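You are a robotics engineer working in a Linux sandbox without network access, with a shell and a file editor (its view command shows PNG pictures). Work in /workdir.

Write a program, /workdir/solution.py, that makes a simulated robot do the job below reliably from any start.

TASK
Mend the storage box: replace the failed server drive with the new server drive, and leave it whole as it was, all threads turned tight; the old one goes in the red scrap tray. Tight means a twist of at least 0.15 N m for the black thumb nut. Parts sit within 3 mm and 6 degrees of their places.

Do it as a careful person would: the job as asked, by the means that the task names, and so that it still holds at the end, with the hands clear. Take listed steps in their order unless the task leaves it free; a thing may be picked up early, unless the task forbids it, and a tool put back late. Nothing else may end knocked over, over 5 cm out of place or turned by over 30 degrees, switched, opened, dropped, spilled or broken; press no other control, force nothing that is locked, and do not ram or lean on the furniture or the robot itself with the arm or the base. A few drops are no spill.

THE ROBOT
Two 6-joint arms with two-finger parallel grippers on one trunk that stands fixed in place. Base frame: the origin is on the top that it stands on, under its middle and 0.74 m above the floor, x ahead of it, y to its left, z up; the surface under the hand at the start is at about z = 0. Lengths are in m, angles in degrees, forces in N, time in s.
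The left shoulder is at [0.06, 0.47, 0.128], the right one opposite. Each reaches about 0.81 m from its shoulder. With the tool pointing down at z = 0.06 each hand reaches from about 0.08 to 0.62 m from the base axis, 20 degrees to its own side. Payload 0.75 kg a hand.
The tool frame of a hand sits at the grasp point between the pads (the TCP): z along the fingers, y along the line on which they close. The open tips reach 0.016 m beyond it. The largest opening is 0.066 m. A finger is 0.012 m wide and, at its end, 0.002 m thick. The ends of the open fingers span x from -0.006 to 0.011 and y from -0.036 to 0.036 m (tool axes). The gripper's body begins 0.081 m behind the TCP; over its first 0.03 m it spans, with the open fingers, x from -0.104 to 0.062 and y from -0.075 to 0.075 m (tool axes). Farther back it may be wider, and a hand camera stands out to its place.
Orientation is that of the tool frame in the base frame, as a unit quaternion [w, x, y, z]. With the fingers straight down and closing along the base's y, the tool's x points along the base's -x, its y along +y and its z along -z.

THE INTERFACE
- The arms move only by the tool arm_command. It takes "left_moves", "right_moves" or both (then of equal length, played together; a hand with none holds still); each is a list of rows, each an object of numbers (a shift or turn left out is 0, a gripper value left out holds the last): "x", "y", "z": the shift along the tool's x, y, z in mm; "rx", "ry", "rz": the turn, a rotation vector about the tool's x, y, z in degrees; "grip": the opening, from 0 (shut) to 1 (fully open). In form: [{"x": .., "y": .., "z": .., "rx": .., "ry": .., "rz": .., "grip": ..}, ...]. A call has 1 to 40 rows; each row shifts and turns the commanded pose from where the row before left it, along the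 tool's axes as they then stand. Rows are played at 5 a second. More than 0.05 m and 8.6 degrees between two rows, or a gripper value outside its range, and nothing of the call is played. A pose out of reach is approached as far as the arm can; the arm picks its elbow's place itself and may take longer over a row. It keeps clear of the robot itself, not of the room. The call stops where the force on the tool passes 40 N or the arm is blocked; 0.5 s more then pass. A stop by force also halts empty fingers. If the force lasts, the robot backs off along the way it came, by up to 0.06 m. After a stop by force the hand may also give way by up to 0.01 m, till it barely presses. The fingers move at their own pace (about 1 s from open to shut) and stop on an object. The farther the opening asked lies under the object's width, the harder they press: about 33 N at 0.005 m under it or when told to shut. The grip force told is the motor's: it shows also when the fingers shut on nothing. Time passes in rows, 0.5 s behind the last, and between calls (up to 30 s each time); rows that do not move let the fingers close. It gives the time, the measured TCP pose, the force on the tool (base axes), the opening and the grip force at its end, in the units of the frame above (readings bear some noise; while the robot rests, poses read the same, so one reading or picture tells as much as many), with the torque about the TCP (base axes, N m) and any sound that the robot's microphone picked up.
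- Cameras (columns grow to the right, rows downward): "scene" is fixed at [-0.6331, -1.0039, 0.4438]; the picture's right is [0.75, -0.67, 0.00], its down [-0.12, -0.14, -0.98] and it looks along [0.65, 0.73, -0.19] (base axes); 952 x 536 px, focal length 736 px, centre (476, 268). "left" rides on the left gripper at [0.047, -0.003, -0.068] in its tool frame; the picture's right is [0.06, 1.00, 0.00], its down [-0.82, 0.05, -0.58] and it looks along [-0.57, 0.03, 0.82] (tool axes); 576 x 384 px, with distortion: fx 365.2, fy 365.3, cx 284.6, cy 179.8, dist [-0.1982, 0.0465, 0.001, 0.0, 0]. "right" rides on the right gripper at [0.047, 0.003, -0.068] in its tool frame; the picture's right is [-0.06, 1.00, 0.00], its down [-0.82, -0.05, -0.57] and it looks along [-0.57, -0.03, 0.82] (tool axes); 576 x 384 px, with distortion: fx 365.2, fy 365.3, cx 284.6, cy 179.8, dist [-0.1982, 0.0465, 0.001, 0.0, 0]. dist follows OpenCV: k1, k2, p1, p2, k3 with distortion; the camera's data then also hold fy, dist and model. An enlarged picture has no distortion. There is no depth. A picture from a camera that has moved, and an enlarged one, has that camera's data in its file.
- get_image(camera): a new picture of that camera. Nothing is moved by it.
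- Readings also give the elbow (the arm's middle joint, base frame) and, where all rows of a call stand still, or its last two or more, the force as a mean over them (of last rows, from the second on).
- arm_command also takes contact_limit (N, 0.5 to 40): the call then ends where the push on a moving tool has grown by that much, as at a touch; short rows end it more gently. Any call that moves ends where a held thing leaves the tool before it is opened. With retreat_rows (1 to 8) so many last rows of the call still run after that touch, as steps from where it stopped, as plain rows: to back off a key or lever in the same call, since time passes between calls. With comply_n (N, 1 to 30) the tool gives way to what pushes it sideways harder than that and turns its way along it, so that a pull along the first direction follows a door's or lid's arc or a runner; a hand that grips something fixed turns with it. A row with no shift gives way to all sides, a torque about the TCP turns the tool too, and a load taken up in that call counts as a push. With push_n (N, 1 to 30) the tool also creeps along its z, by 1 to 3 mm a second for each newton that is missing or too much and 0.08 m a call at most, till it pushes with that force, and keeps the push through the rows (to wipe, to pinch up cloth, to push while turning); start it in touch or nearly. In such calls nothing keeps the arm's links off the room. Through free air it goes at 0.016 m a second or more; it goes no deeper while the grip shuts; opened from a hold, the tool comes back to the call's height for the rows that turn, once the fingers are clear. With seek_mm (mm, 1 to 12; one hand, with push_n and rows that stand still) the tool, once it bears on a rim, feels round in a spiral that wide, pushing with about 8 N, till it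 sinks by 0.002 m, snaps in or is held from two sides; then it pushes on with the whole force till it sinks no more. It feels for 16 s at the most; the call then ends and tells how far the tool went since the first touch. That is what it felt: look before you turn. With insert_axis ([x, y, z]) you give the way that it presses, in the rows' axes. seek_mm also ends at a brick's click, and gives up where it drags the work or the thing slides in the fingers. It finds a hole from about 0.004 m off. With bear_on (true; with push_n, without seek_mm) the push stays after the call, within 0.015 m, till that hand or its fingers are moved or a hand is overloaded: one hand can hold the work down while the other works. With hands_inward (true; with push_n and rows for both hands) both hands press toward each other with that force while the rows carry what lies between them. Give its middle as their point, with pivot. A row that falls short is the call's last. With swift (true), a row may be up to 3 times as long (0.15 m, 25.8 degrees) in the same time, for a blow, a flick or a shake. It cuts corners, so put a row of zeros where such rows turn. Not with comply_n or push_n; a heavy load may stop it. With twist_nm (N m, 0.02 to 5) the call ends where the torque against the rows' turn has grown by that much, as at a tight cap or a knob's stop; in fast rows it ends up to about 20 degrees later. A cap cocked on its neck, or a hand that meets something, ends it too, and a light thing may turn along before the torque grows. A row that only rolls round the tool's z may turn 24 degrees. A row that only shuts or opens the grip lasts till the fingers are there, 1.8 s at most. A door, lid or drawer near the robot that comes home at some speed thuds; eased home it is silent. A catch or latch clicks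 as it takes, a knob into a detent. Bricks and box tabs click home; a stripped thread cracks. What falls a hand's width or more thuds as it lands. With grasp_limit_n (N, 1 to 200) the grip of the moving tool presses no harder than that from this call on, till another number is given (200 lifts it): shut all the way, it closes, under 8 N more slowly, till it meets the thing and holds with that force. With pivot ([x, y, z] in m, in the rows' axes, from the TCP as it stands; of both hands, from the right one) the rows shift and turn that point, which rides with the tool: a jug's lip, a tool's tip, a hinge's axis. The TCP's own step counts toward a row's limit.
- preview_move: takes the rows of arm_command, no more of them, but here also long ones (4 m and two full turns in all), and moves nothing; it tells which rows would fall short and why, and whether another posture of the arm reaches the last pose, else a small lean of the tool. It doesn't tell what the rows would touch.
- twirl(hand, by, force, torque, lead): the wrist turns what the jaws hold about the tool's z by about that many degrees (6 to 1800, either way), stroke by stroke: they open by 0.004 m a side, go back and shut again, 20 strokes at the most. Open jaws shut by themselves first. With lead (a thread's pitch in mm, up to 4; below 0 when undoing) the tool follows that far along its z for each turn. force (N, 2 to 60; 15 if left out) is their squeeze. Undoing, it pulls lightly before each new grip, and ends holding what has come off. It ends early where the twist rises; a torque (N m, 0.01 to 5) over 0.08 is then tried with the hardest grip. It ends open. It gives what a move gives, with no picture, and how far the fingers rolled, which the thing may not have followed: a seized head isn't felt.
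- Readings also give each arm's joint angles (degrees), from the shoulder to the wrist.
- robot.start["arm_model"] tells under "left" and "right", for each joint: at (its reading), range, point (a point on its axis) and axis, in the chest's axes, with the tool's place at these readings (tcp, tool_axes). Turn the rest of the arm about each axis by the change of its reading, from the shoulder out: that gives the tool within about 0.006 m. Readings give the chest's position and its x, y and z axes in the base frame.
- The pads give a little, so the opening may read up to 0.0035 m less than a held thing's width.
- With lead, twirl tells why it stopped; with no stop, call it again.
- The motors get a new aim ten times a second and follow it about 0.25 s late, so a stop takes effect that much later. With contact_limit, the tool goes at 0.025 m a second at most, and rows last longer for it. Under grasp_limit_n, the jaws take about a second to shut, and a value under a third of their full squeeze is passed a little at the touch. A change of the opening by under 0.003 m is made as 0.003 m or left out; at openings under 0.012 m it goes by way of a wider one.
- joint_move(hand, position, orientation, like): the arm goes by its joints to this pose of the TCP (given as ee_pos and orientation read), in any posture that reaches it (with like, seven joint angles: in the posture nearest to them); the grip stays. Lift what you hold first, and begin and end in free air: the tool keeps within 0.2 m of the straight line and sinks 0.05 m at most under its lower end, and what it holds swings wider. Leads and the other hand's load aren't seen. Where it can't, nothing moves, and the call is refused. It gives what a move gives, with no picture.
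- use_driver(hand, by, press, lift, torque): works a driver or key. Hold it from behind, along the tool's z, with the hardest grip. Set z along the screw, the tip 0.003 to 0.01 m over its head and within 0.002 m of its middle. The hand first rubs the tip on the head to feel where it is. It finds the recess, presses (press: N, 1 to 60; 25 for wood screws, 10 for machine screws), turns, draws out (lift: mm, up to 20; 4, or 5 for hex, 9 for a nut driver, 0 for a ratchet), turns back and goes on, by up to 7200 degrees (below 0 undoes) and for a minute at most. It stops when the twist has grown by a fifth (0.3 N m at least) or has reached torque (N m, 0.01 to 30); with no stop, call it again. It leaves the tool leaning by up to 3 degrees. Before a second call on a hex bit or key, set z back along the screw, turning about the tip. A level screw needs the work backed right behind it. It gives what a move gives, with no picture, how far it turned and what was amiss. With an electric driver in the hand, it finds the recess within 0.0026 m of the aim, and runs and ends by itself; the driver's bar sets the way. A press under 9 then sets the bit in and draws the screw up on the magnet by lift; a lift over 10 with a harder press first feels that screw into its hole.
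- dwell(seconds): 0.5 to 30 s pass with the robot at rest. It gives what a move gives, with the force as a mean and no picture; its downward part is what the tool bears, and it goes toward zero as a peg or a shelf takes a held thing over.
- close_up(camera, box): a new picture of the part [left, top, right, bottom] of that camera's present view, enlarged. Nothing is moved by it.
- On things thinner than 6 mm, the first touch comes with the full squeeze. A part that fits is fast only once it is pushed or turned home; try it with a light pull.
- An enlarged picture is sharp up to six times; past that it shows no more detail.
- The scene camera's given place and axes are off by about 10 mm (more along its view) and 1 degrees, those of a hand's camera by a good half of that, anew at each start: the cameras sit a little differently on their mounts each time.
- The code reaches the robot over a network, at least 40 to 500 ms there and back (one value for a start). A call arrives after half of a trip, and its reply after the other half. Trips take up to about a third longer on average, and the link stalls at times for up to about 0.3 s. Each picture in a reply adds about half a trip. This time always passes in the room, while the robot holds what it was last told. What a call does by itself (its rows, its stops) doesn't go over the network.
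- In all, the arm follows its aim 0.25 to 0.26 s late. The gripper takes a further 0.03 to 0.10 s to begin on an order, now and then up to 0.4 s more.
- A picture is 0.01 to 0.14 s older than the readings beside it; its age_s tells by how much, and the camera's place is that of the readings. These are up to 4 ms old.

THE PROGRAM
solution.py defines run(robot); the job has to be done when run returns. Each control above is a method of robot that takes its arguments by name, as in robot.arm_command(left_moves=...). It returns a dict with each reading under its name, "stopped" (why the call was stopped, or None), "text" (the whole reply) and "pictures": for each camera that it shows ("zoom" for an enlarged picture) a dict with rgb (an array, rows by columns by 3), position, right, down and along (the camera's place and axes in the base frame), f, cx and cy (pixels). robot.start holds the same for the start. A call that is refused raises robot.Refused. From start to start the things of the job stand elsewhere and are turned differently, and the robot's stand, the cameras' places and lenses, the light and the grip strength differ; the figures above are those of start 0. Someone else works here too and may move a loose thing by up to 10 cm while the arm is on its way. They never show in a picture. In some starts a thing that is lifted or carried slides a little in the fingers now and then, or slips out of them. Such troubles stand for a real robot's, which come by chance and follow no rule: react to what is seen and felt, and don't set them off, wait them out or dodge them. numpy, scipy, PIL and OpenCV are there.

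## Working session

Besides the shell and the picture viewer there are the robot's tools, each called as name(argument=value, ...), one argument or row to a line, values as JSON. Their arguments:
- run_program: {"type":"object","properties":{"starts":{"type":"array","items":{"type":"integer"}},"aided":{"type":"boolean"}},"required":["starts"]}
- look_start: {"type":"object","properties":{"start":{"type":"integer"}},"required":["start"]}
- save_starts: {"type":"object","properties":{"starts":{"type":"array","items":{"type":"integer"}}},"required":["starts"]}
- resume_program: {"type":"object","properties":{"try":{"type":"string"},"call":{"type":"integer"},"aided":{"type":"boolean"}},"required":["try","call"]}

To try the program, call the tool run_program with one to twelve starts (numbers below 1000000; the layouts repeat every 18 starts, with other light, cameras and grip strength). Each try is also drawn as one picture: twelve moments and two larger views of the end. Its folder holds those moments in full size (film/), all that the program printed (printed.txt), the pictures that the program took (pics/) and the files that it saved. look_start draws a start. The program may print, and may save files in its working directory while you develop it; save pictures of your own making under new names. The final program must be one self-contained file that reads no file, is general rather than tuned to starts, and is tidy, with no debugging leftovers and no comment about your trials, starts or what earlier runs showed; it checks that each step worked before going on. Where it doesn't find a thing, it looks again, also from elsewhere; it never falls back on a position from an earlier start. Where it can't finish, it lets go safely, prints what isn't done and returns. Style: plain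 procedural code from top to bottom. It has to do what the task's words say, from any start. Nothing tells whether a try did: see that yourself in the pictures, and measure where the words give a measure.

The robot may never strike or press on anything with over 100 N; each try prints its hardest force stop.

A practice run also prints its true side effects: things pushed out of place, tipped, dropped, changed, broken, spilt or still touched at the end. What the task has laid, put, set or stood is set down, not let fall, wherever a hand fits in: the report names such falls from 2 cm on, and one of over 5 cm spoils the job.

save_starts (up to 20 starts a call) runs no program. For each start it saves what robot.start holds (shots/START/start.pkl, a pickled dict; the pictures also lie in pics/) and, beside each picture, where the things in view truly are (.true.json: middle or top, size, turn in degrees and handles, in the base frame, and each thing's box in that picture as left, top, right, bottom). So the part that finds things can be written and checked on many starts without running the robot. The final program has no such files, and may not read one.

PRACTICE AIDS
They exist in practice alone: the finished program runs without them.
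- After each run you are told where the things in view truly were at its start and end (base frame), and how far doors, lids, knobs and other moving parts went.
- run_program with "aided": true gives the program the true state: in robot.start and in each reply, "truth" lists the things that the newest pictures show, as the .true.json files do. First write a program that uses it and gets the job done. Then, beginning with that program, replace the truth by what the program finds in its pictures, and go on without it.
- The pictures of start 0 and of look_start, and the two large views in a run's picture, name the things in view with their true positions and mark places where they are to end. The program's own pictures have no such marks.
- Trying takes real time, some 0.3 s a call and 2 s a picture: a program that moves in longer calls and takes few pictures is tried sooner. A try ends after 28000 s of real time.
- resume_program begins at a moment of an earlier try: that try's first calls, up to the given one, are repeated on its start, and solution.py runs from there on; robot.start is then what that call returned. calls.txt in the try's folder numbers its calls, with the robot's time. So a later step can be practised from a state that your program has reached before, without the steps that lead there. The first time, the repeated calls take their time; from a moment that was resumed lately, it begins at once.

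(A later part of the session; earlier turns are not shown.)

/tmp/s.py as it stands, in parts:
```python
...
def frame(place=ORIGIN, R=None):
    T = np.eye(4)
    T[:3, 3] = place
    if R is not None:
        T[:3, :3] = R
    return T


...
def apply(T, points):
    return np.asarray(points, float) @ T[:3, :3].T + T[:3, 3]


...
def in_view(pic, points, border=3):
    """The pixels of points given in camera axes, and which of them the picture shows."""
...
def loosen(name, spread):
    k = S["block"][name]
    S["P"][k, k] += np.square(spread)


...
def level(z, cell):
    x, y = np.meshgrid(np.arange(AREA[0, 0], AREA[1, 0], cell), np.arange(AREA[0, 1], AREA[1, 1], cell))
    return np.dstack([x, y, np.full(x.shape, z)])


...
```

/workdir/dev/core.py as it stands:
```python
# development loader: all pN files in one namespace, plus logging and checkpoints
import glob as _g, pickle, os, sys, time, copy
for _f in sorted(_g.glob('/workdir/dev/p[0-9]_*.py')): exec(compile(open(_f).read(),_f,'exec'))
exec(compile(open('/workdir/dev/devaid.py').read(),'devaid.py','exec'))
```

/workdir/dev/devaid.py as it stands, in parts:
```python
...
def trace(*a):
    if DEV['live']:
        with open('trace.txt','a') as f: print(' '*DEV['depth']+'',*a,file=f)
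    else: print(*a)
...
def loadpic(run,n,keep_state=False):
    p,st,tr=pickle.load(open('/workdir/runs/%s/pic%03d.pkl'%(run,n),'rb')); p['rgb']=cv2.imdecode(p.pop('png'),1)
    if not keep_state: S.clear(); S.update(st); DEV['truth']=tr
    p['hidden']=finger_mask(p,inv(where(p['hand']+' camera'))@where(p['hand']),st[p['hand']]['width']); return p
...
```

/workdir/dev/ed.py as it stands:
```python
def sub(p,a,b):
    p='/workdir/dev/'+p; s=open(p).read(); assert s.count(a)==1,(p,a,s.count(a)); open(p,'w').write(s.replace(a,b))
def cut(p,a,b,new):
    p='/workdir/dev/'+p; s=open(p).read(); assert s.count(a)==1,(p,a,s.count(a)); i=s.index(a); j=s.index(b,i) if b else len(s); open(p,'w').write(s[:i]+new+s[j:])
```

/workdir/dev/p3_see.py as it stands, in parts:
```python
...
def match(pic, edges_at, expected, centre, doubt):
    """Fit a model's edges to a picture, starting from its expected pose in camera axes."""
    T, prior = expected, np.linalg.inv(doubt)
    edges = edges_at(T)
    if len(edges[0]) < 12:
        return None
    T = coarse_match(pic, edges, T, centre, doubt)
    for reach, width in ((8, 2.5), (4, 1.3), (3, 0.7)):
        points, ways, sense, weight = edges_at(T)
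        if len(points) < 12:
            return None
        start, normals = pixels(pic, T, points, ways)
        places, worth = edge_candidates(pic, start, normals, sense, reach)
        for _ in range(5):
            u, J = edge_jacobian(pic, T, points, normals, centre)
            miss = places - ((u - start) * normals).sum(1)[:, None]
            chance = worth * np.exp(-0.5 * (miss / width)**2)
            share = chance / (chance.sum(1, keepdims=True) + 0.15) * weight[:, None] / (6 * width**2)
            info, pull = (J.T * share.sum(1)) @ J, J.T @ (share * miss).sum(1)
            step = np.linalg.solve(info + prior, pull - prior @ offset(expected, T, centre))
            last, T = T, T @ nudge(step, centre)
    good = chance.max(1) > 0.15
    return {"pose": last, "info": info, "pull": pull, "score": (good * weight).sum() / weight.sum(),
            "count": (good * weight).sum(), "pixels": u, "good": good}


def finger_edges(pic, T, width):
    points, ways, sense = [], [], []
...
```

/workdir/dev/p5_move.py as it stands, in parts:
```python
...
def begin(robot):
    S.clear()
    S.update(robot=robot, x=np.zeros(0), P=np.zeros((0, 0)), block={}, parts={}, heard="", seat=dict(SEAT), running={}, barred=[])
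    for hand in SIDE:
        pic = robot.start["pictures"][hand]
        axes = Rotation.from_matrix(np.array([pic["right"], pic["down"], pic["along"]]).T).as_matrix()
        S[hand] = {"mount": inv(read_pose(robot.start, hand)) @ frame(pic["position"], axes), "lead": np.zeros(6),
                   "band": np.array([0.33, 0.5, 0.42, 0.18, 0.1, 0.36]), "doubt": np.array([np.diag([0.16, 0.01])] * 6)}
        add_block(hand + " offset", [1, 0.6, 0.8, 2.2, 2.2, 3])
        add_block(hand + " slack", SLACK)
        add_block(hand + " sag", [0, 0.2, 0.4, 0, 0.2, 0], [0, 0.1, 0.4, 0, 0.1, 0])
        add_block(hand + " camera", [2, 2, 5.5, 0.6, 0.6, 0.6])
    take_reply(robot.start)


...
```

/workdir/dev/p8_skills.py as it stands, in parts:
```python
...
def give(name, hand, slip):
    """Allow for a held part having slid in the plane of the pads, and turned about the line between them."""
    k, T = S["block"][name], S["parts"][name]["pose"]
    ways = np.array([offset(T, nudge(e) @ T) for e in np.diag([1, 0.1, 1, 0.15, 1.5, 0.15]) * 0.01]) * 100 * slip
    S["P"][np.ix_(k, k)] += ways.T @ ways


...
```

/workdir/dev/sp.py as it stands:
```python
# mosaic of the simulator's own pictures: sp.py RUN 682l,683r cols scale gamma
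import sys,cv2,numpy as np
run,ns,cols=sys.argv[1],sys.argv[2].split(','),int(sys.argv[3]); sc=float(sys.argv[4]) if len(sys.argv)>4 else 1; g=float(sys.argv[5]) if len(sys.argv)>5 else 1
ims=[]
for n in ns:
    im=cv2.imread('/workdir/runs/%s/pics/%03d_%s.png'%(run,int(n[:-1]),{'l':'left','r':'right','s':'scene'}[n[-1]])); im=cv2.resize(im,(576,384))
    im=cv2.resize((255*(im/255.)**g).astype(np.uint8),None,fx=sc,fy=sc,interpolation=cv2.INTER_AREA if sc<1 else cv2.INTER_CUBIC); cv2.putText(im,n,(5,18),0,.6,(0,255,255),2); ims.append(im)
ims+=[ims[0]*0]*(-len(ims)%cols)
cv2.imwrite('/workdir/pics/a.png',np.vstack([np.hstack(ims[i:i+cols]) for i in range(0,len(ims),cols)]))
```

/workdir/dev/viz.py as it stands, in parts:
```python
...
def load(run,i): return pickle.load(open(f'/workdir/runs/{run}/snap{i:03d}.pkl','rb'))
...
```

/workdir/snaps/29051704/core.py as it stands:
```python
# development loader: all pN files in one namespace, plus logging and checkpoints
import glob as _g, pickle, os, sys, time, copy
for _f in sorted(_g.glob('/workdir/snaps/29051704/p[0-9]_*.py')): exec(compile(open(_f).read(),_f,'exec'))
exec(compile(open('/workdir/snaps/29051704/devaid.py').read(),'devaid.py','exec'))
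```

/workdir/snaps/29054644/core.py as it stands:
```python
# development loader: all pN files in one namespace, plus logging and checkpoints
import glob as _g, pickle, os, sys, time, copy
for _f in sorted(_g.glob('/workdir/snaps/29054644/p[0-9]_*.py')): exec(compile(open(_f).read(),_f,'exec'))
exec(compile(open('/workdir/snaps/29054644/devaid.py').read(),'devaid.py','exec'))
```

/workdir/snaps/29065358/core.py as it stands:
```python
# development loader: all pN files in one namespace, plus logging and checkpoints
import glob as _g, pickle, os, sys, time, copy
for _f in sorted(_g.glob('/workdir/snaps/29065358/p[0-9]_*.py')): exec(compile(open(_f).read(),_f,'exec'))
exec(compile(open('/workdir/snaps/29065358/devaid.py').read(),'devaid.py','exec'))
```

View /workdir/pics/a.png

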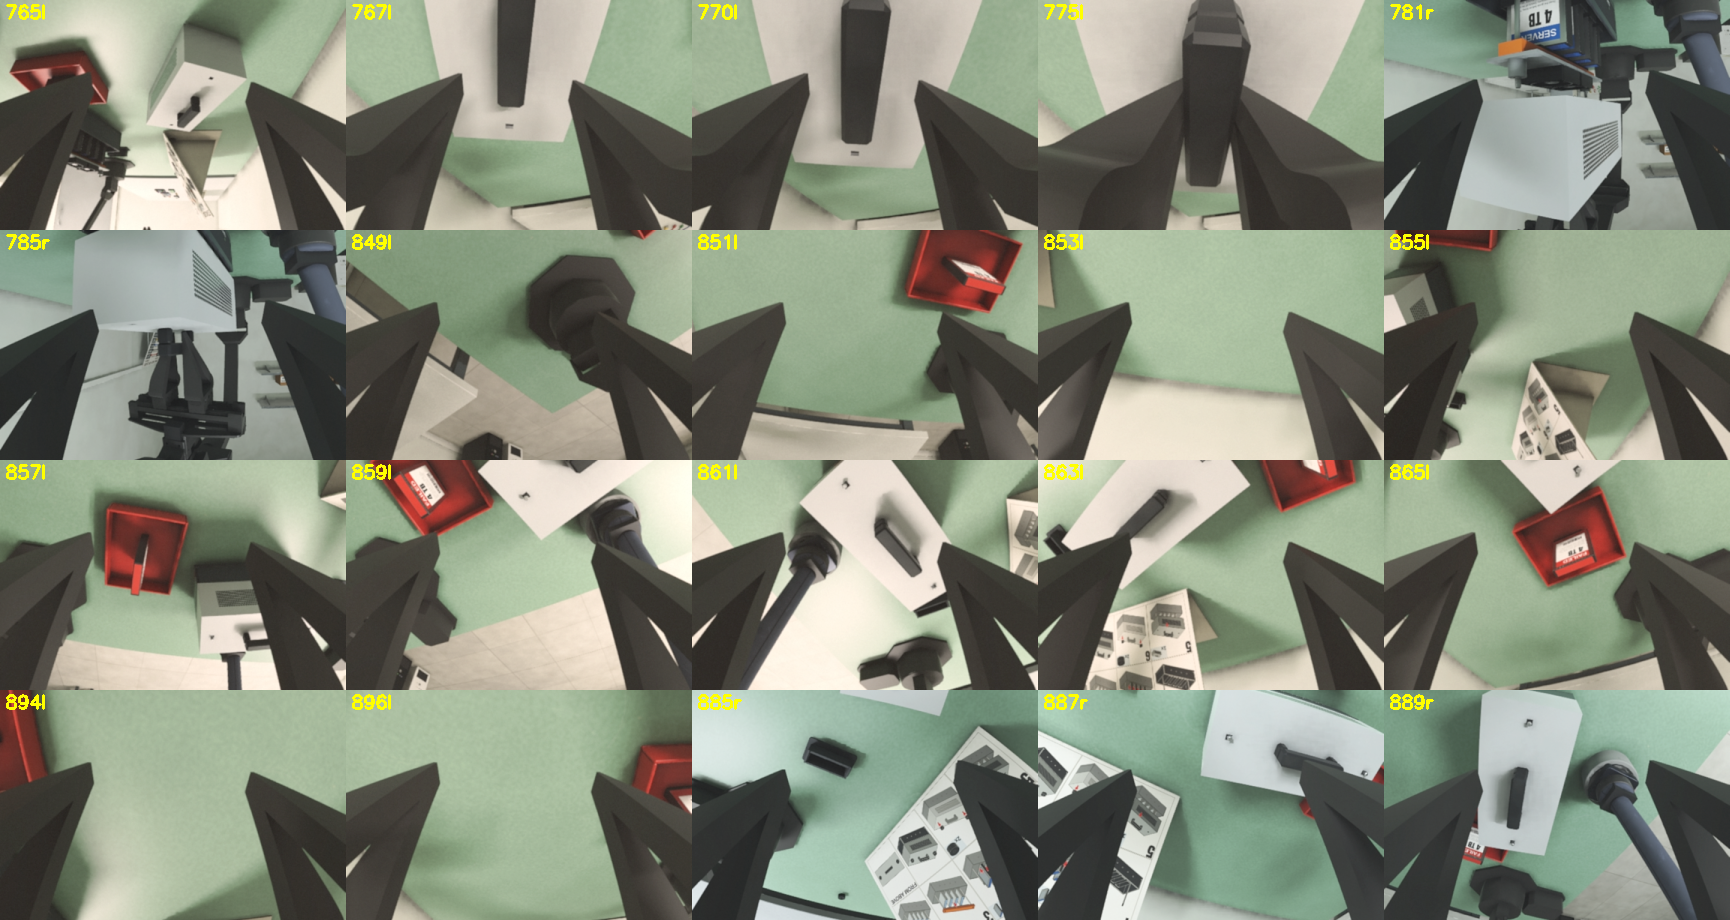

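```bash
cd /workdir/dev; python3 - <<'EOF'
from core import *
import json,glob
R='/workdir/runs/041_start54/pics/'
def ld(n):
    d=json.load(open(R+n+'.json')); d['rgb']=cv2.imread(R+n+'.png'); d['E']=frame(d['position'],np.array([d['right'],d['down'],d['along']]).T); return d
d=ld('683_right'); print({k:v for k,v in d.items() if k not in('rgb','E')})
P=level(0.008,0.003).reshape(-1,3); u,s=in_view(d,apply(inv(d['E']),P)); k=np.argmin(np.linalg.norm(u-[82/.7,48/.7],axis=1)+1e6*~s); p=P[k]; print('nut at',p*1000)
tiles=[]
for f in sorted(glob.glob(R+'*.png')):
    n=os.path.basename(f)[:-4]
    if int(n[:3])<500 or int(n[:3])>870: continue
    d=ld(n); u,s=in_view(d,apply(inv(d['E']),p[None]),20)
    if s[0]:
        t=cv2.getRectSubPix(d['rgb'],(170,170),tuple(map(float,u[0]))); cv2.circle(t,(85,85),2,(0,0,255),-1); cv2.putText(t,n[:5],(3,14),0,.5,(0,255,255),2); tiles.append(t)
print(len(tiles)); tiles=tiles[-60:]; tiles+=[tiles[0]*0]*(-len(tiles)%10)
cv2.imwrite('/workdir/pics/a.png',np.vstack([np.hstack(tiles[i:i+10]) for i in range(0,len(tiles),10)]))
for n in ('753_left','758_left','767_left','837_left'): print(n,np.array(ld(n)['position'])*1000)
EOF
```

```text
{'position': [0.1074, -0.2605, 0.1807], 'right': [-0.9871, 0.1595, -0.0064], 'down': [0.0002, 0.0418, 0.9991], 'along': [0.1597, 0.9863, -0.0413], 'f': 365.2, 'cx': 284.6, 'cy': 179.8, 'fy': 365.3, 'dist': [-0.1982, 0.0465, 0.001, 0.0, 0], 'model': 'radial', 'age_s': 0.028}
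nut at [414. 167.   8.]
58
753_left [386.4 339.4 203.2]
758_left [393.5 339.  208.5]
767_left [440.5 182.3 209.7]
837_left [427.4 227.3 254.1]
```

View /workdir/pics/a.png

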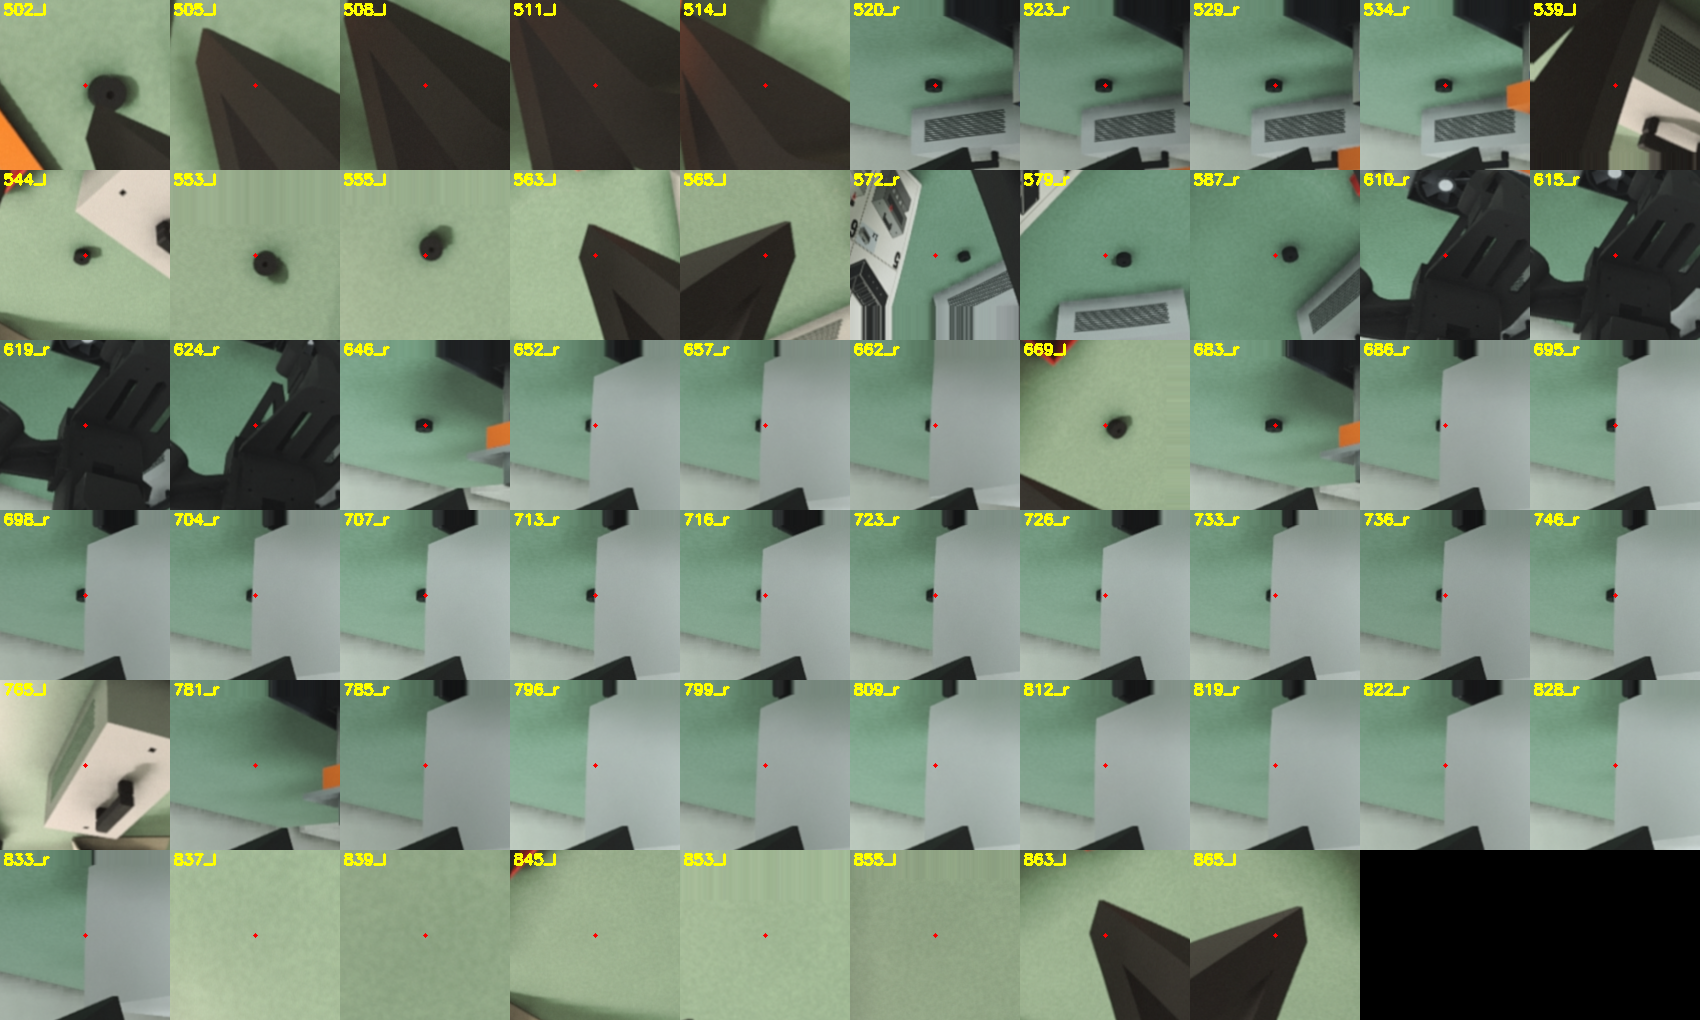

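```bash
cd /workdir; ls runs/041_start55/pics | grep png | sed 's/.png//g; s/_left/l/g; s/_right/r/g' | awk '$1+0>380 && $1+0<800' | tr '\n' ' '; grep -n "STEP 11" -A48 runs/042_start55/trace.txt | cut -c1-160 | tail -34
```

```text
385r 388r 391l 394r 398r 400r 402r 408r 413r 419r 423l 426l 428l 435l 439l 443l 445l 450l 453r 455r 457r 459r 463r 469r 470l 473r 474l 483r 484l 490r 493r 497r 501r 504r 509r 510l 513r 514l 519r 520l 522r 523l 528r 529l 531r 532l 536r 537l 539r 540l 546r 547l 549r 550l 556r 557l 559r 560l 565r 566l 573r 578r 583r 586r 588r 590r 593r 598r 599l 603r 604l 613r 614l 616r 617l 621r 622l 624r 625l 628r 629l 631r 632l 637r 638l 640r 641l 644r 645l 647r 648l 654r 655l 661r 667r 672r 675r 677r 679r 682r 687r 688l 691r 692l 697r 698l 701r 702l 706r 707l 709r 710l 714r 715l 717r 718l 722r 723l 725r 726l 731r 732l 734r 735l 741r 742l 748r 754r 759r 762r 764r 767r 770r 776r 777l 779r 780l 784r 785l 787r 788l 793r 794l 796r 797l 561-    = settle right . -> 0.691 [-0.7 -0.4  0.  -0.2  0.2  0.2] #453
562-    pic 115 r bar 1.00 n144 [-0.6 -0.   0.4 -0.   0.   0. ] 
563-    = line right (290 -301 19 y-120 t0) -> None [0.7 1.1 1.9] F[ 0.1  0.3 -0.9] w39.8 #455
564-    = settle right . -> 0.6972 [-0.3  0.6  0.7  0.3  0.2  0. ] #456
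565-    pic 116 r bar 1.00 n158 [ 0.1  0.4  0.5 -0.   0.  -0. ] 
566-   = close_on right bar -> None F[-0.3 -0.7 -0.1] w23.0 #458
567-   = line right (289 -301 60 y-119 t0) -> None [ 0.4 -0.4 -0.4] F[-1.9 -1.5 -1.9] w23.0 #459
568-    pic 117 r bar 0.99 n125 [ 0.2  0.3  0.1 -0.   0.1 -0. ] 
569-    pic 117 r bar 0.99 n124 [ 0.6  0.3  0.   0.1  0.1 -0. ] 
570-   = check_hold bar . -> None off seat [268.2  47.9 -75.8  -0.   -0.3 140.9] #460
571-  = line right (289 -302 207 y-119 t0) -> None [-0.9 -0.9  0. ] F[-1.3 -0.4 -2.9] w23.0 #461
572-  = line right (198 -44 190 y100 t0) -> None [-0.   1.1 -2.6] F[ 0.1  0.  -2.2] w23.0 #463
573- = travel right (198 -44 190 y100 t0) -> None [-0.   1.1 -2.6] F[ 0.1  0.  -2.2] w23.0 #463
574- > watch right bar #463
575-  = travel left (339 79 184 y40 t55) -> None [ 0.7  4.1 -6. ] F[-3.1  1.9 -1.3] w65.9 #464
576-  pic 118 r bar 1.00 n126 [ 0.4  0.  -0.   0.   0.2 -0.1] 
577-  pic 119 l bar 0.87 n70 [ 1.   0.1 -0.6 -0.1  0.1  0.1] 
578-  pic 118 r bar 1.00 n125 [ 0.8  0.  -0.1  0.1  0.3 -0.1] 
579-  pic 119 l bar 0.87 n70 [ 1.3 -0.1 -0.7 -0.2 -0.   0.1] 
580-  pic 118 r chassis 0.92 n163 [ 0.3 -0.5  0.4  0.1 -0.  -0. ] 
581-  pic 119 l chassis 0.85 n318 [-0.   0.6 -0.6  0.2  0.  -0. ] 
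582- = check_hold bar . -> None off seat [-1.   0.8 53.1  0.2  0.1  0. ] #466
583- = settle right . -> 0.5275 [ 0.6  1.1 -1.9  0.1 -0.1  0. ] #466
584- = line right (198 -44 179 y100 t0) -> None [-0.4 -0.8 -2.4] F[-0.8 -0.4 -1.2] w23.0 #467
585-  pic 120 r bar 1.00 n126 [ 0.1  0.  -0.1  0.   0.  -0. ] 
586-  pic 121 l bar 0.78 n65 [ 0.1 -0.   0.5  0.3  0.1  0. ] 
587-  pic 120 r bar 1.00 n126 [ 0.4  0.  -0.1  0.   0.1 -0. ] 
588-  pic 121 l bar 0.79 n72 [-0.1  0.   0.5  0.6  0.   0. ] 
589-  pic 120 r chassis 0.92 n176 [-0.1 -0.   0.2  0.1  0.   0. ] 
590-  pic 121 l chassis 0.85 n318 [ 0.1 -0.1 -0.1  0.1  0.  -0. ] 
591- = check_hold bar . -> None off seat [ 0.9 -0.5 41.9  0.  -0.1  0. ] #469
592- = settle right . -> 0.4196 [-0.1  0.   0.1  0.3 -0.2  0. ] #470
593- = feel_about right (198 -44 173 y100 t0) -> None [-0.8 -0.4 -2.6 -0.7  0.3 -0.1] F[-1.4 -3.5 -1.4] w23.0 #471
594- = line right (198 -44 170 y100 t0) -> None [-0.2 -0.5 -2.4] F[ 1.2  1.2 -0.9] w23.0 #472
```

```bash
cd /workdir; python3 dev/sp.py 041_start55 509r,510l,519r,520l,528r,529l,546r,547l,565r,566l,784r,785l 4 0.8 0.8 && echo ok
```

```text
ok
```

View /workdir/pics/a.png

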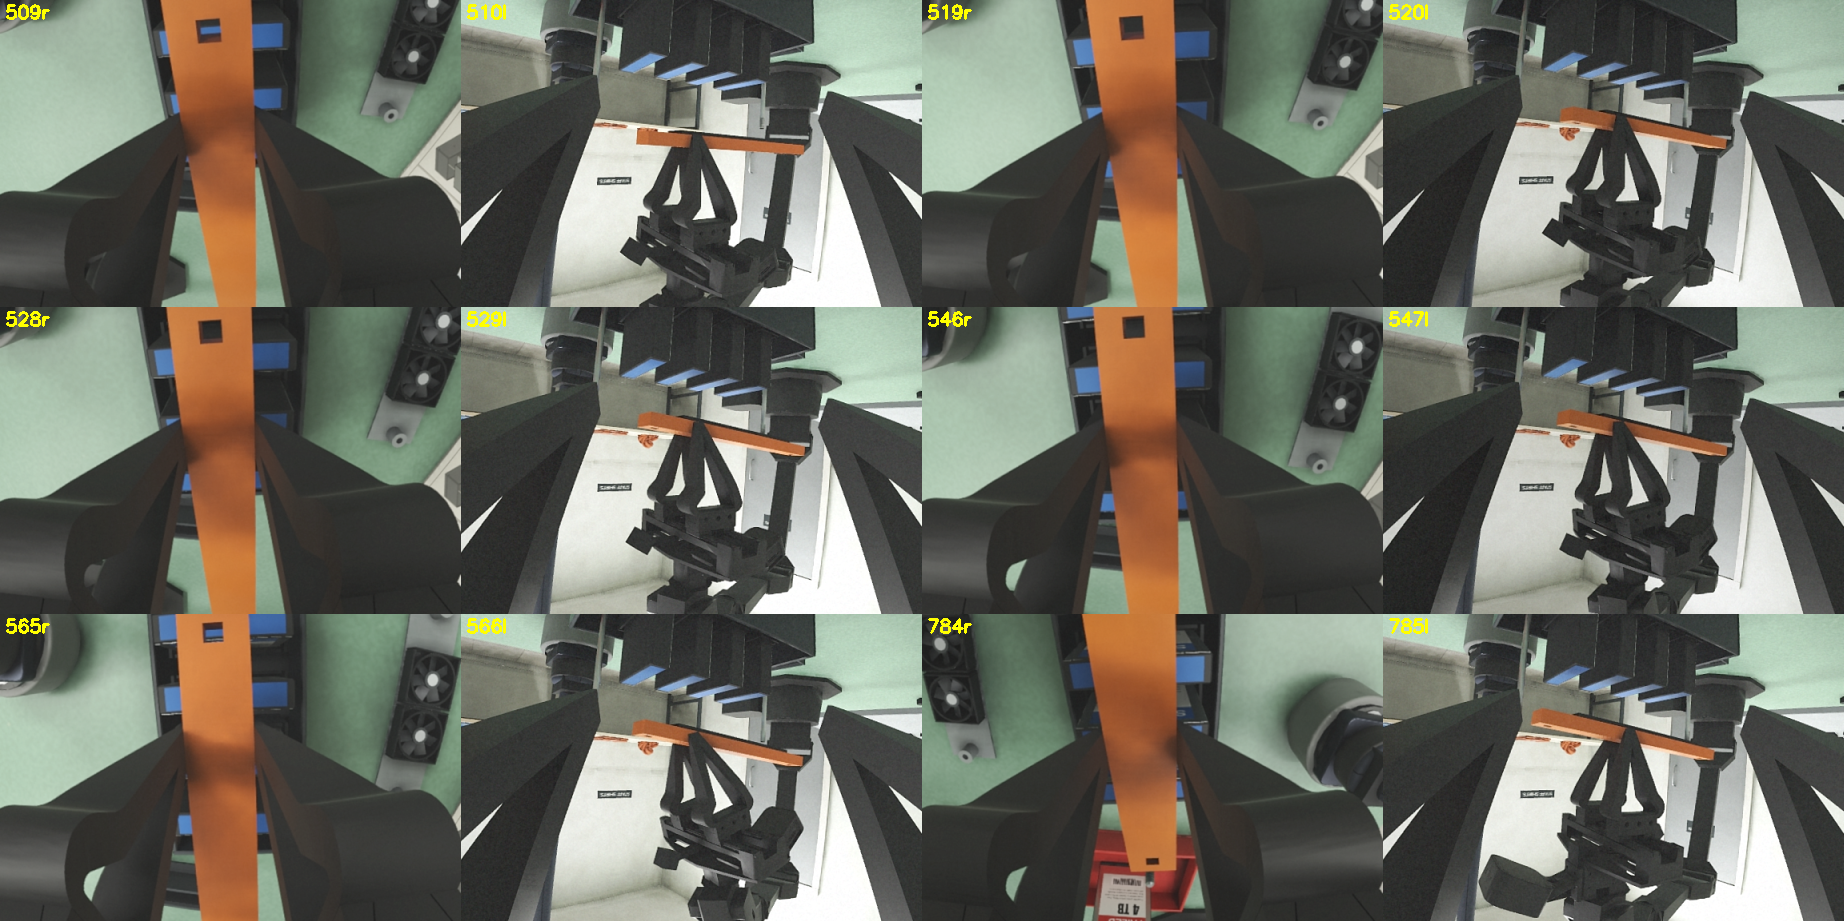

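```bash
cd /workdir; python3 dev/sp.py 041_start54 641l,646r,651l,652r,656l,657r,661l,662r,669l,671l,673l,676l 4 0.8 0.9 && echo ok
```

```text
ok
```

View /workdir/pics/a.png

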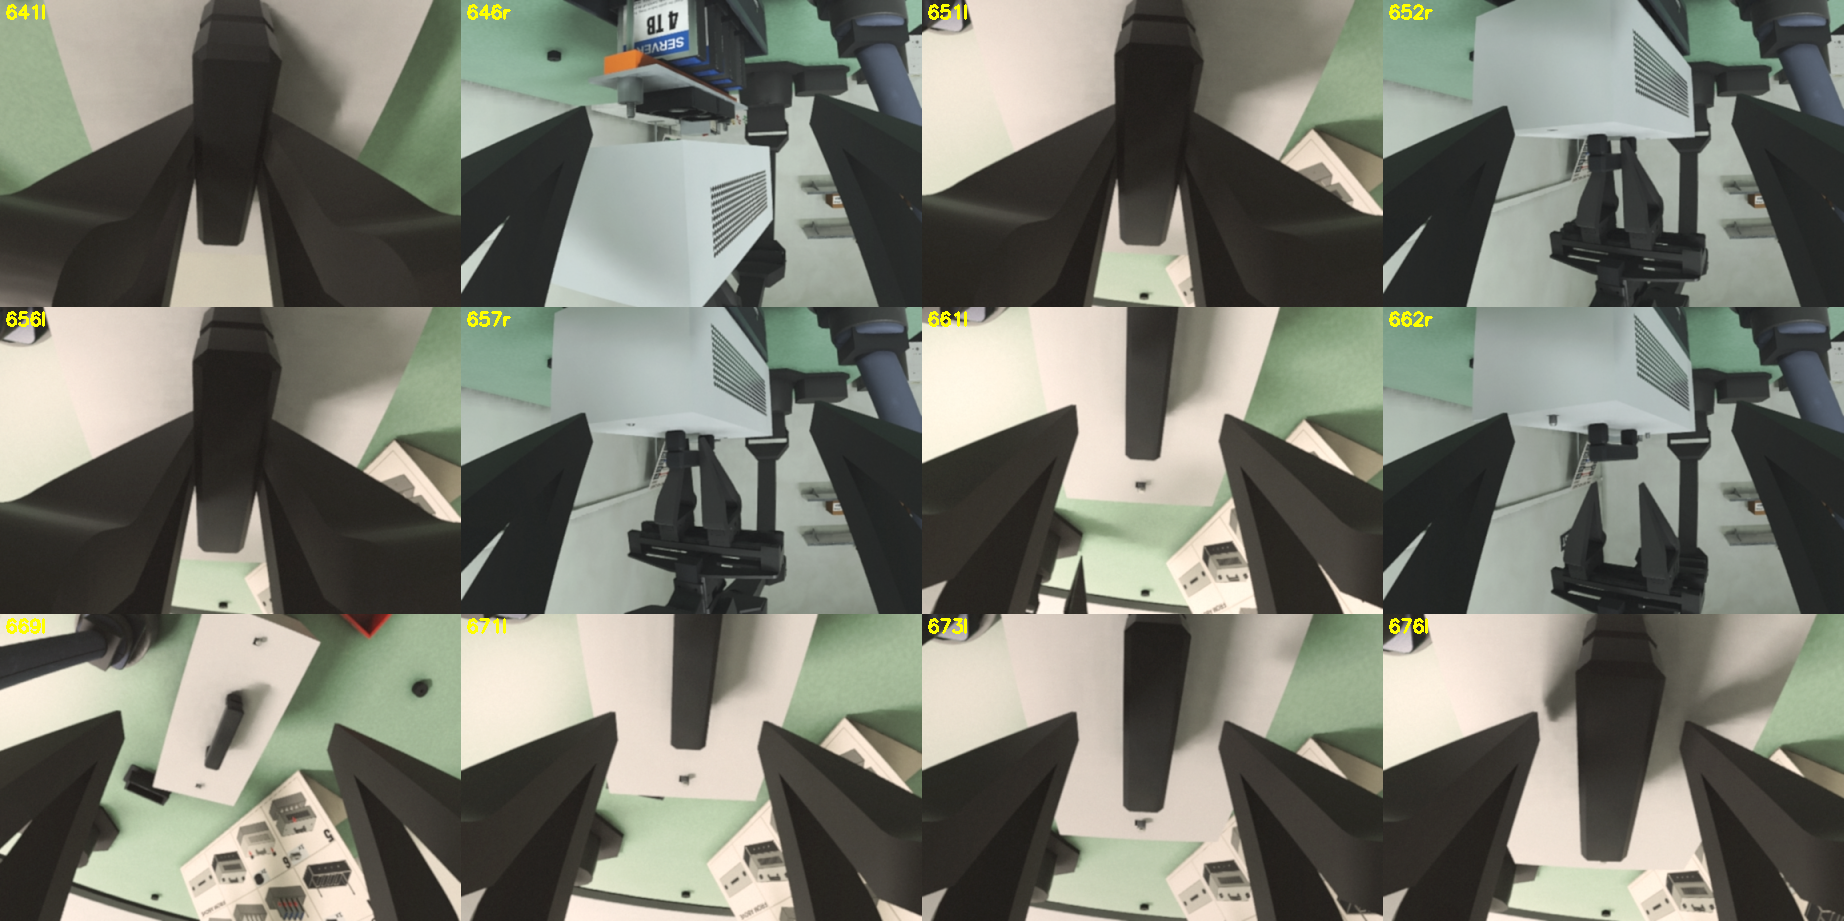

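```bash
cd /workdir; for r in 036_start8 037_start17 042_start54; do echo $r; grep -B5 -A2 "left the tool" runs/$r/trace.txt | grep -v "^--\|arm_command" | cut -c1-150 | head -12; done; cd dev; export OMP_NUM_THREADS=1 OPENBLAS_NUM_THREADS=1; python3 - <<'EOF'
from ed import *
sub('p3_see.py','''    good = chance.max(1) > 0.15
    return {"pose": last, "info": info, "pull": pull, "score": (good * weight).sum() / weight.sum(),
            "count": (good * weight).sum(), "pixels": u, "good": good}''','''    good = chance.max(1) > 0.15
    telling = weight[:, None] * J[:, :2]**2  # how much each point tells of the place along the model's x and y
    spare = 2 * telling.max(0) + 1e-9
    return {"pose": last, "info": info, "pull": pull, "score": good @ weight / weight.sum(), "count": good @ weight,
            "pixels": u, "good": good,
            "ends": ((good @ telling + spare) / (telling.sum(0) + spare)).min()}''')
EOF
cat > t_ends.py <<'EOF'
# per-direction scores of logged (accepted) matches
from core import *
import core,re,collections
from multiprocessing import Pool
def one(run):
    out=[]; seen=set(); ctx=''
    for l in open('/workdir/runs/%s/trace.txt'%run):
        m=re.match(r'\s*> (\w+)',l)
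        if m: ctx=m.group(1)
        m=re.match(r'\s*pic (\d+) [lr] (.*?) (\d\.\d\d) n',l)
        if not m or 'REJ' in l or m.group(2) in SIDE or ctx in('identify','survey'): continue
        n,name=int(m.group(1)),m.group(2)
        if (n,name) in seen or n<35 or 'nut' in name and n%3: continue
        seen.add((n,name)); p=loadpic(run,n); core.trace=lambda *a:0
        if name not in S['parts']: continue
        held=S['parts'][name]['owner'] in SIDE
        give(name,p['hand'],2) if held else loosen(name,[1,1,.3,.1,.1,.5])
        f=see(p,name,0.4)
        if f: out.append((name.split()[-1]+('/held' if held else '/'+ctx),f['ends'],f['score'],run[-2:],n))
    return out
if __name__=='__main__':
    with Pool(2) as P: R=sum(P.map(one,sys.argv[1:]),[])
    D=collections.defaultdict(list)
    for r in R: D[r[0]].append(r[1:])
    for k in sorted(D):
        v=sorted(D[k]); print('%-22s n%3d med %.2f  low:'%(k,len(v),v[len(v)//2][0]),' '.join('%.2f(%.2f %s:%d)'%x for x in v[:4]))
EOF
time python3 t_ends.py 039_start9 039_start11 039_start12 039_start15 039_start16 039_start20 042_start54 042_start55
```

```text
036_start8
   = line right (350 -469 150 y-89 t0) -> None [-0.5 -0.2  0.4] F[ 1.7  0.3 -2.7] w15.6 #520
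    pic 126 r hood 0.92 n164 [ 0.2 -0.4  0.1  0.   0.1  0. ] 
    pic 126 r hood 0.92 n165 [ 0.2 -0.4  0.1 -0.   0.1  0. ] 
   = check_hold hood . -> None off seat [407.1 -92.4 -26.6  -0.7   0.  152.7] #521
  = line right (350 -470 301 y-90 t0) -> None [-1.7 -0.  -1.9] F[ 1.1 -0.1 -2. ] w15.6 #522
  [523 STOPPED] stopped in row 20 (right hand): the held thing left the tool; the commanded pose is now the measured one
 TROUBLE the hood has slipped out of the fingers
 TRUTH trouble chassis[-3  2 -1] hood[ 35 238 205] TILT146 at [0.298, -0.407, 0.051] bridge[-2  1  0] bar[-3  2  0] tray[-4  1 -1] old drive[-2  1  0]
037_start17
    = line left (393 91 20 y-90 t10) -> None [1.  0.5 3.2] F[-4.2  7.3  0.8] w66.0 #443
    = settle left . -> 0.5235 [ 0.3 -0.2  0.4 -0.4 -0.1 -0.2] #444
    pic 109 l bridge 0.85 n234 [ 0.4  0.7  0.5  0.  -0.3  0. ] 
   = close_on left bridge -> None F[ 1.  -1.2  0.9] w49.2 #446
   = line left (394 90 35 y-90 t9) -> None [-0.6  0.3 -5.2] F[ 1.4 -2.8 -2.5] w49.2 #447
    [448 STOPPED] stopped in row 9 (left hand): the held thing left the tool; the commanded pose is now the measured one
 TROUBLE the bridge has slipped out of the fingers
 TRUTH trouble chassis[ 3 -1 -1] hood[0 2 0] bridge[ 3  0 37] at [0.389, 0.092, 0.009] bar[3 0 0] tray[-2 -2 -1] old drive[-2 -2  0] new drive[ 3 -1  
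042_start54
    pic 100 l bridge 0.82 n207 [ 0.1 -0.3  0.1 -0.1 -0.1 -0. ] 
   = check_hold bridge . -> None off seat [-0.8  0.1 39.2 -0.  -0.   0. ] #354
 = free_spot left bridge -> (350 580 0 y0 t0)  #354
 > set_down left bridge (350 580 0 y0 t0) #354
   = line left (159 19 210 y104 t1) -> None [ 0.1  0.1 -0.7] F[-1.   3.2 -2.8] w49.0 #355
    [357 STOPPED] stopped in row 6 (left hand): the held thing left the tool; the commanded pose is now the measured one
 TROUBLE the bridge has slipped out of the fingers
 TRUTH trouble chassis[ 6  2 -1] hood[4 2 0] bridge[ 7 10  0] bar[6 1 0] tray[ 5  0 -1] new drive[ 6 -1  0] left nut[ 6  2 -1] right nut[ -52 -858    
bar/confirm_seat       n 16 med 1.00  low: 0.62(0.86 54:168) 0.85(0.95 16:117) 0.91(0.80 t9:120) 0.95(0.99 15:119)
bar/held               n 72 med 1.00  low: 0.53(0.92 15:113) 0.61(0.82 t9:118) 0.75(0.85 54:162) 0.75(0.89 54:164)
bar/let_go             n  8 med 1.00  low: 1.00(1.00 11:83) 1.00(1.00 15:85) 1.00(1.00 54:133) 1.00(1.00 12:83)
bar/locate             n  8 med 1.00  low: 1.00(1.00 15:107) 1.00(1.00 54:156) 1.00(1.00 12:114) 1.00(1.00 55:113)
bar/reach_for          n 48 med 1.00  low: 0.90(0.98 20:81) 0.99(0.99 11:80) 1.00(0.99 54:130) 1.00(1.00 55:80)
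bridge/confirm_seat    n 16 med 0.83  low: 0.69(0.80 t9:132) 0.71(0.85 54:205) 0.73(0.83 16:129) 0.74(0.90 20:134)
bridge/held            n 71 med 0.80  low: 0.67(0.84 54:203) 0.67(0.84 54:201) 0.67(0.84 54:199) 0.67(0.87 55:76)
bridge/let_go          n  7 med 0.74  low: 0.67(0.87 20:77) 0.72(0.88 t9:78) 0.72(0.89 16:76) 0.74(0.85 15:78)
bridge/locate          n  7 med 0.74  low: 0.59(0.72 20:122) 0.66(0.72 55:126) 0.70(0.81 15:120) 0.74(0.75 t9:121)
bridge/reach_for       n 48 med 0.75  low: 0.61(0.80 t9:74) 0.64(0.85 20:124) 0.65(0.86 t9:123) 0.65(0.75 t9:75)
chassis/confirm_seat   n 79 med 0.83  low: 0.16(0.61 54:219) 0.65(0.80 20:175) 0.66(0.76 12:126) 0.69(0.76 11:133)
chassis/hold_down      n  4 med 0.82  low: 0.50(0.67 20:91) 0.73(0.82 20:92) 0.82(0.82 20:93) 0.93(0.93 20:94)
chassis/let_go         n  9 med 0.56  low: 0.49(0.77 55:85) 0.52(0.72 54:135) 0.55(0.79 20:85) 0.56(0.73 t9:87)
chassis/locate         n 43 med 0.85  low: 0.52(0.78 20:87) 0.54(0.73 t9:89) 0.57(0.78 16:86) 0.60(0.79 55:87)
chassis/reach_for      n405 med 0.84  low: 0.45(0.69 54:56) 0.47(0.72 54:55) 0.52(0.72 54:53) 0.54(0.72 54:52)
chassis/unplug         n  7 med 0.91  low: 0.88(0.89 54:141) 0.88(0.90 t9:93) 0.90(0.93 12:90) 0.91(0.90 55:91)
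chassis/watch          n138 med 0.80  low: 0.52(0.72 12:148) 0.59(0.77 54:166) 0.61(0.78 54:162) 0.61(0.69 55:147)
drive/confirm_seat     n 16 med 0.81  low: 0.55(0.83 t9:107) 0.63(0.92 16:103) 0.64(0.65 11:104) 0.65(0.95 11:103)
drive/held             n 62 med 0.83  low: 0.72(0.77 55:110) 0.74(0.85 11:100) 0.75(0.78 t9:105) 0.75(0.76 12:111)
drive/let_go           n 10 med 0.87  low: 0.63(0.95 20:97) 0.63(0.92 t9:96) 0.65(0.96 12:100) 0.66(0.95 16:93)
drive/locate           n 10 med 0.93  low: 0.74(0.83 15:96) 0.84(0.84 t9:97) 0.84(0.85 12:93) 0.92(0.97 12:101)
drive/reach_for        n 54 med 0.84  low: 0.63(0.93 t9:98) 0.63(0.94 20:88) 0.63(0.91 t9:90) 0.65(0.97 12:94)
hood/confirm_seat      n 16 med 1.00  low: 0.67(0.87 54:219) 0.71(0.92 16:147) 0.74(0.92 15:145) 0.91(0.98 20:147)
hood/held              n 76 med 1.00  low: 0.16(0.81 54:68) 0.45(0.56 15:68) 0.56(0.61 54:212) 0.56(0.59 54:216)
hood/let_go            n  7 med 1.00  low: 1.00(1.00 20:69) 1.00(1.00 55:69) 1.00(1.00 16:69) 1.00(1.00 15:69)
hood/locate            n  8 med 1.00  low: 0.90(0.93 15:133) 0.92(0.93 t9:134) 0.97(0.97 55:139) 1.00(1.00 12:140)
hood/reach_for         n 48 med 1.00  low: 0.80(0.85 54:66) 0.86(0.91 54:65) 0.92(0.97 55:142) 0.96(0.98 t9:137)
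nut/confirm_seat       n  5 med 0.87  low: 0.69(0.81 54:276) 0.85(0.88 12:180) 0.87(0.93 15:174) 0.90(0.93 15:159)
nut/held               n 10 med 0.88  low: 0.77(0.84 15:165) 0.79(0.84 55:174) 0.83(0.88 16:153) 0.87(0.92 20:153)
nut/let_go             n  8 med 0.96  low: 0.78(0.83 54:48) 0.90(0.93 t9:48) 0.92(0.93 11:48) 0.94(0.97 15:48)
nut/locate             n  6 med 0.86  low: 0.74(0.84 12:153) 0.80(0.84 t9:147) 0.85(0.91 20:162) 0.86(0.91 16:162)
nut/reach_for          n121 med 0.83  low: 0.47(0.61 54:54) 0.55(0.72 20:171) 0.56(0.72 20:168) 0.58(0.73 20:174)
tray/hold_down         n  1 med 0.83  low: 0.83(0.88 20:95)
tray/locate            n  8 med 0.80  low: 0.70(0.81 t9:88) 0.72(0.87 15:87) 0.79(0.89 12:85) 0.79(0.84 20:86)
tray/reach_for         n  2 med 0.82  low: 0.78(0.78 12:98) 0.82(0.90 55:99)
tray/unplug            n  5 med 0.83  low: 0.78(0.77 54:142) 0.79(0.88 15:93) 0.83(0.88 11:91) 0.84(0.92 t9:94)
real	1m58.776s
user	3m44.664s
sys	0m4.240s
```

```bash
cd /workdir/dev; cat t_slides.py | head -20; python3 t_slides.py 033 036 037 039 042 2>&1 | cut -c1-200 | head -50
```

```text
# in-hand pose of held parts (tool z depth and x) over the pictures of a run
import sys,glob; sys.path.insert(0,'/workdir/dev')
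from core import *
for run in sys.argv[1:]:
    last={}; out=[]
    for f in sorted(glob.glob('/workdir/runs/%s/pic*.pkl'%run)):
        try: p,st,tr=pickle.load(open(f,'rb'))
        except Exception: continue
        S.clear(); S.update(st)
        held={n:pt['owner'] for n,pt in S['parts'].items() if pt['owner'] in SIDE}
        for n in list(last):
            if n not in held:
                seq=last.pop(n); T0=seq[0][1]
                d=np.array([offset(T0,T,np.array([0,0,GRIP[n]['height']])) for _,T in seq])
                if np.abs(d[:,:3]).max()>1.6 or np.abs(d[:,3:]).max()>4: out.append('%s pics %d-%d: '%(n,seq[0][0],seq[-1][0])+' '.join(str(np.round(x).astype(int)) for x,y in zip(d[1:],d) if np.abs(x-y).max()>1.2))
                else: out.append('.')
        for n,h in held.items(): last.setdefault(n,[]).append((p['n'],inv(where(h))@where(n)))
    print(run,''.join(o if o=='.' else '\n   '+o[:260]+' ' for o in out))
033 
036 
037 
039 
042 
```

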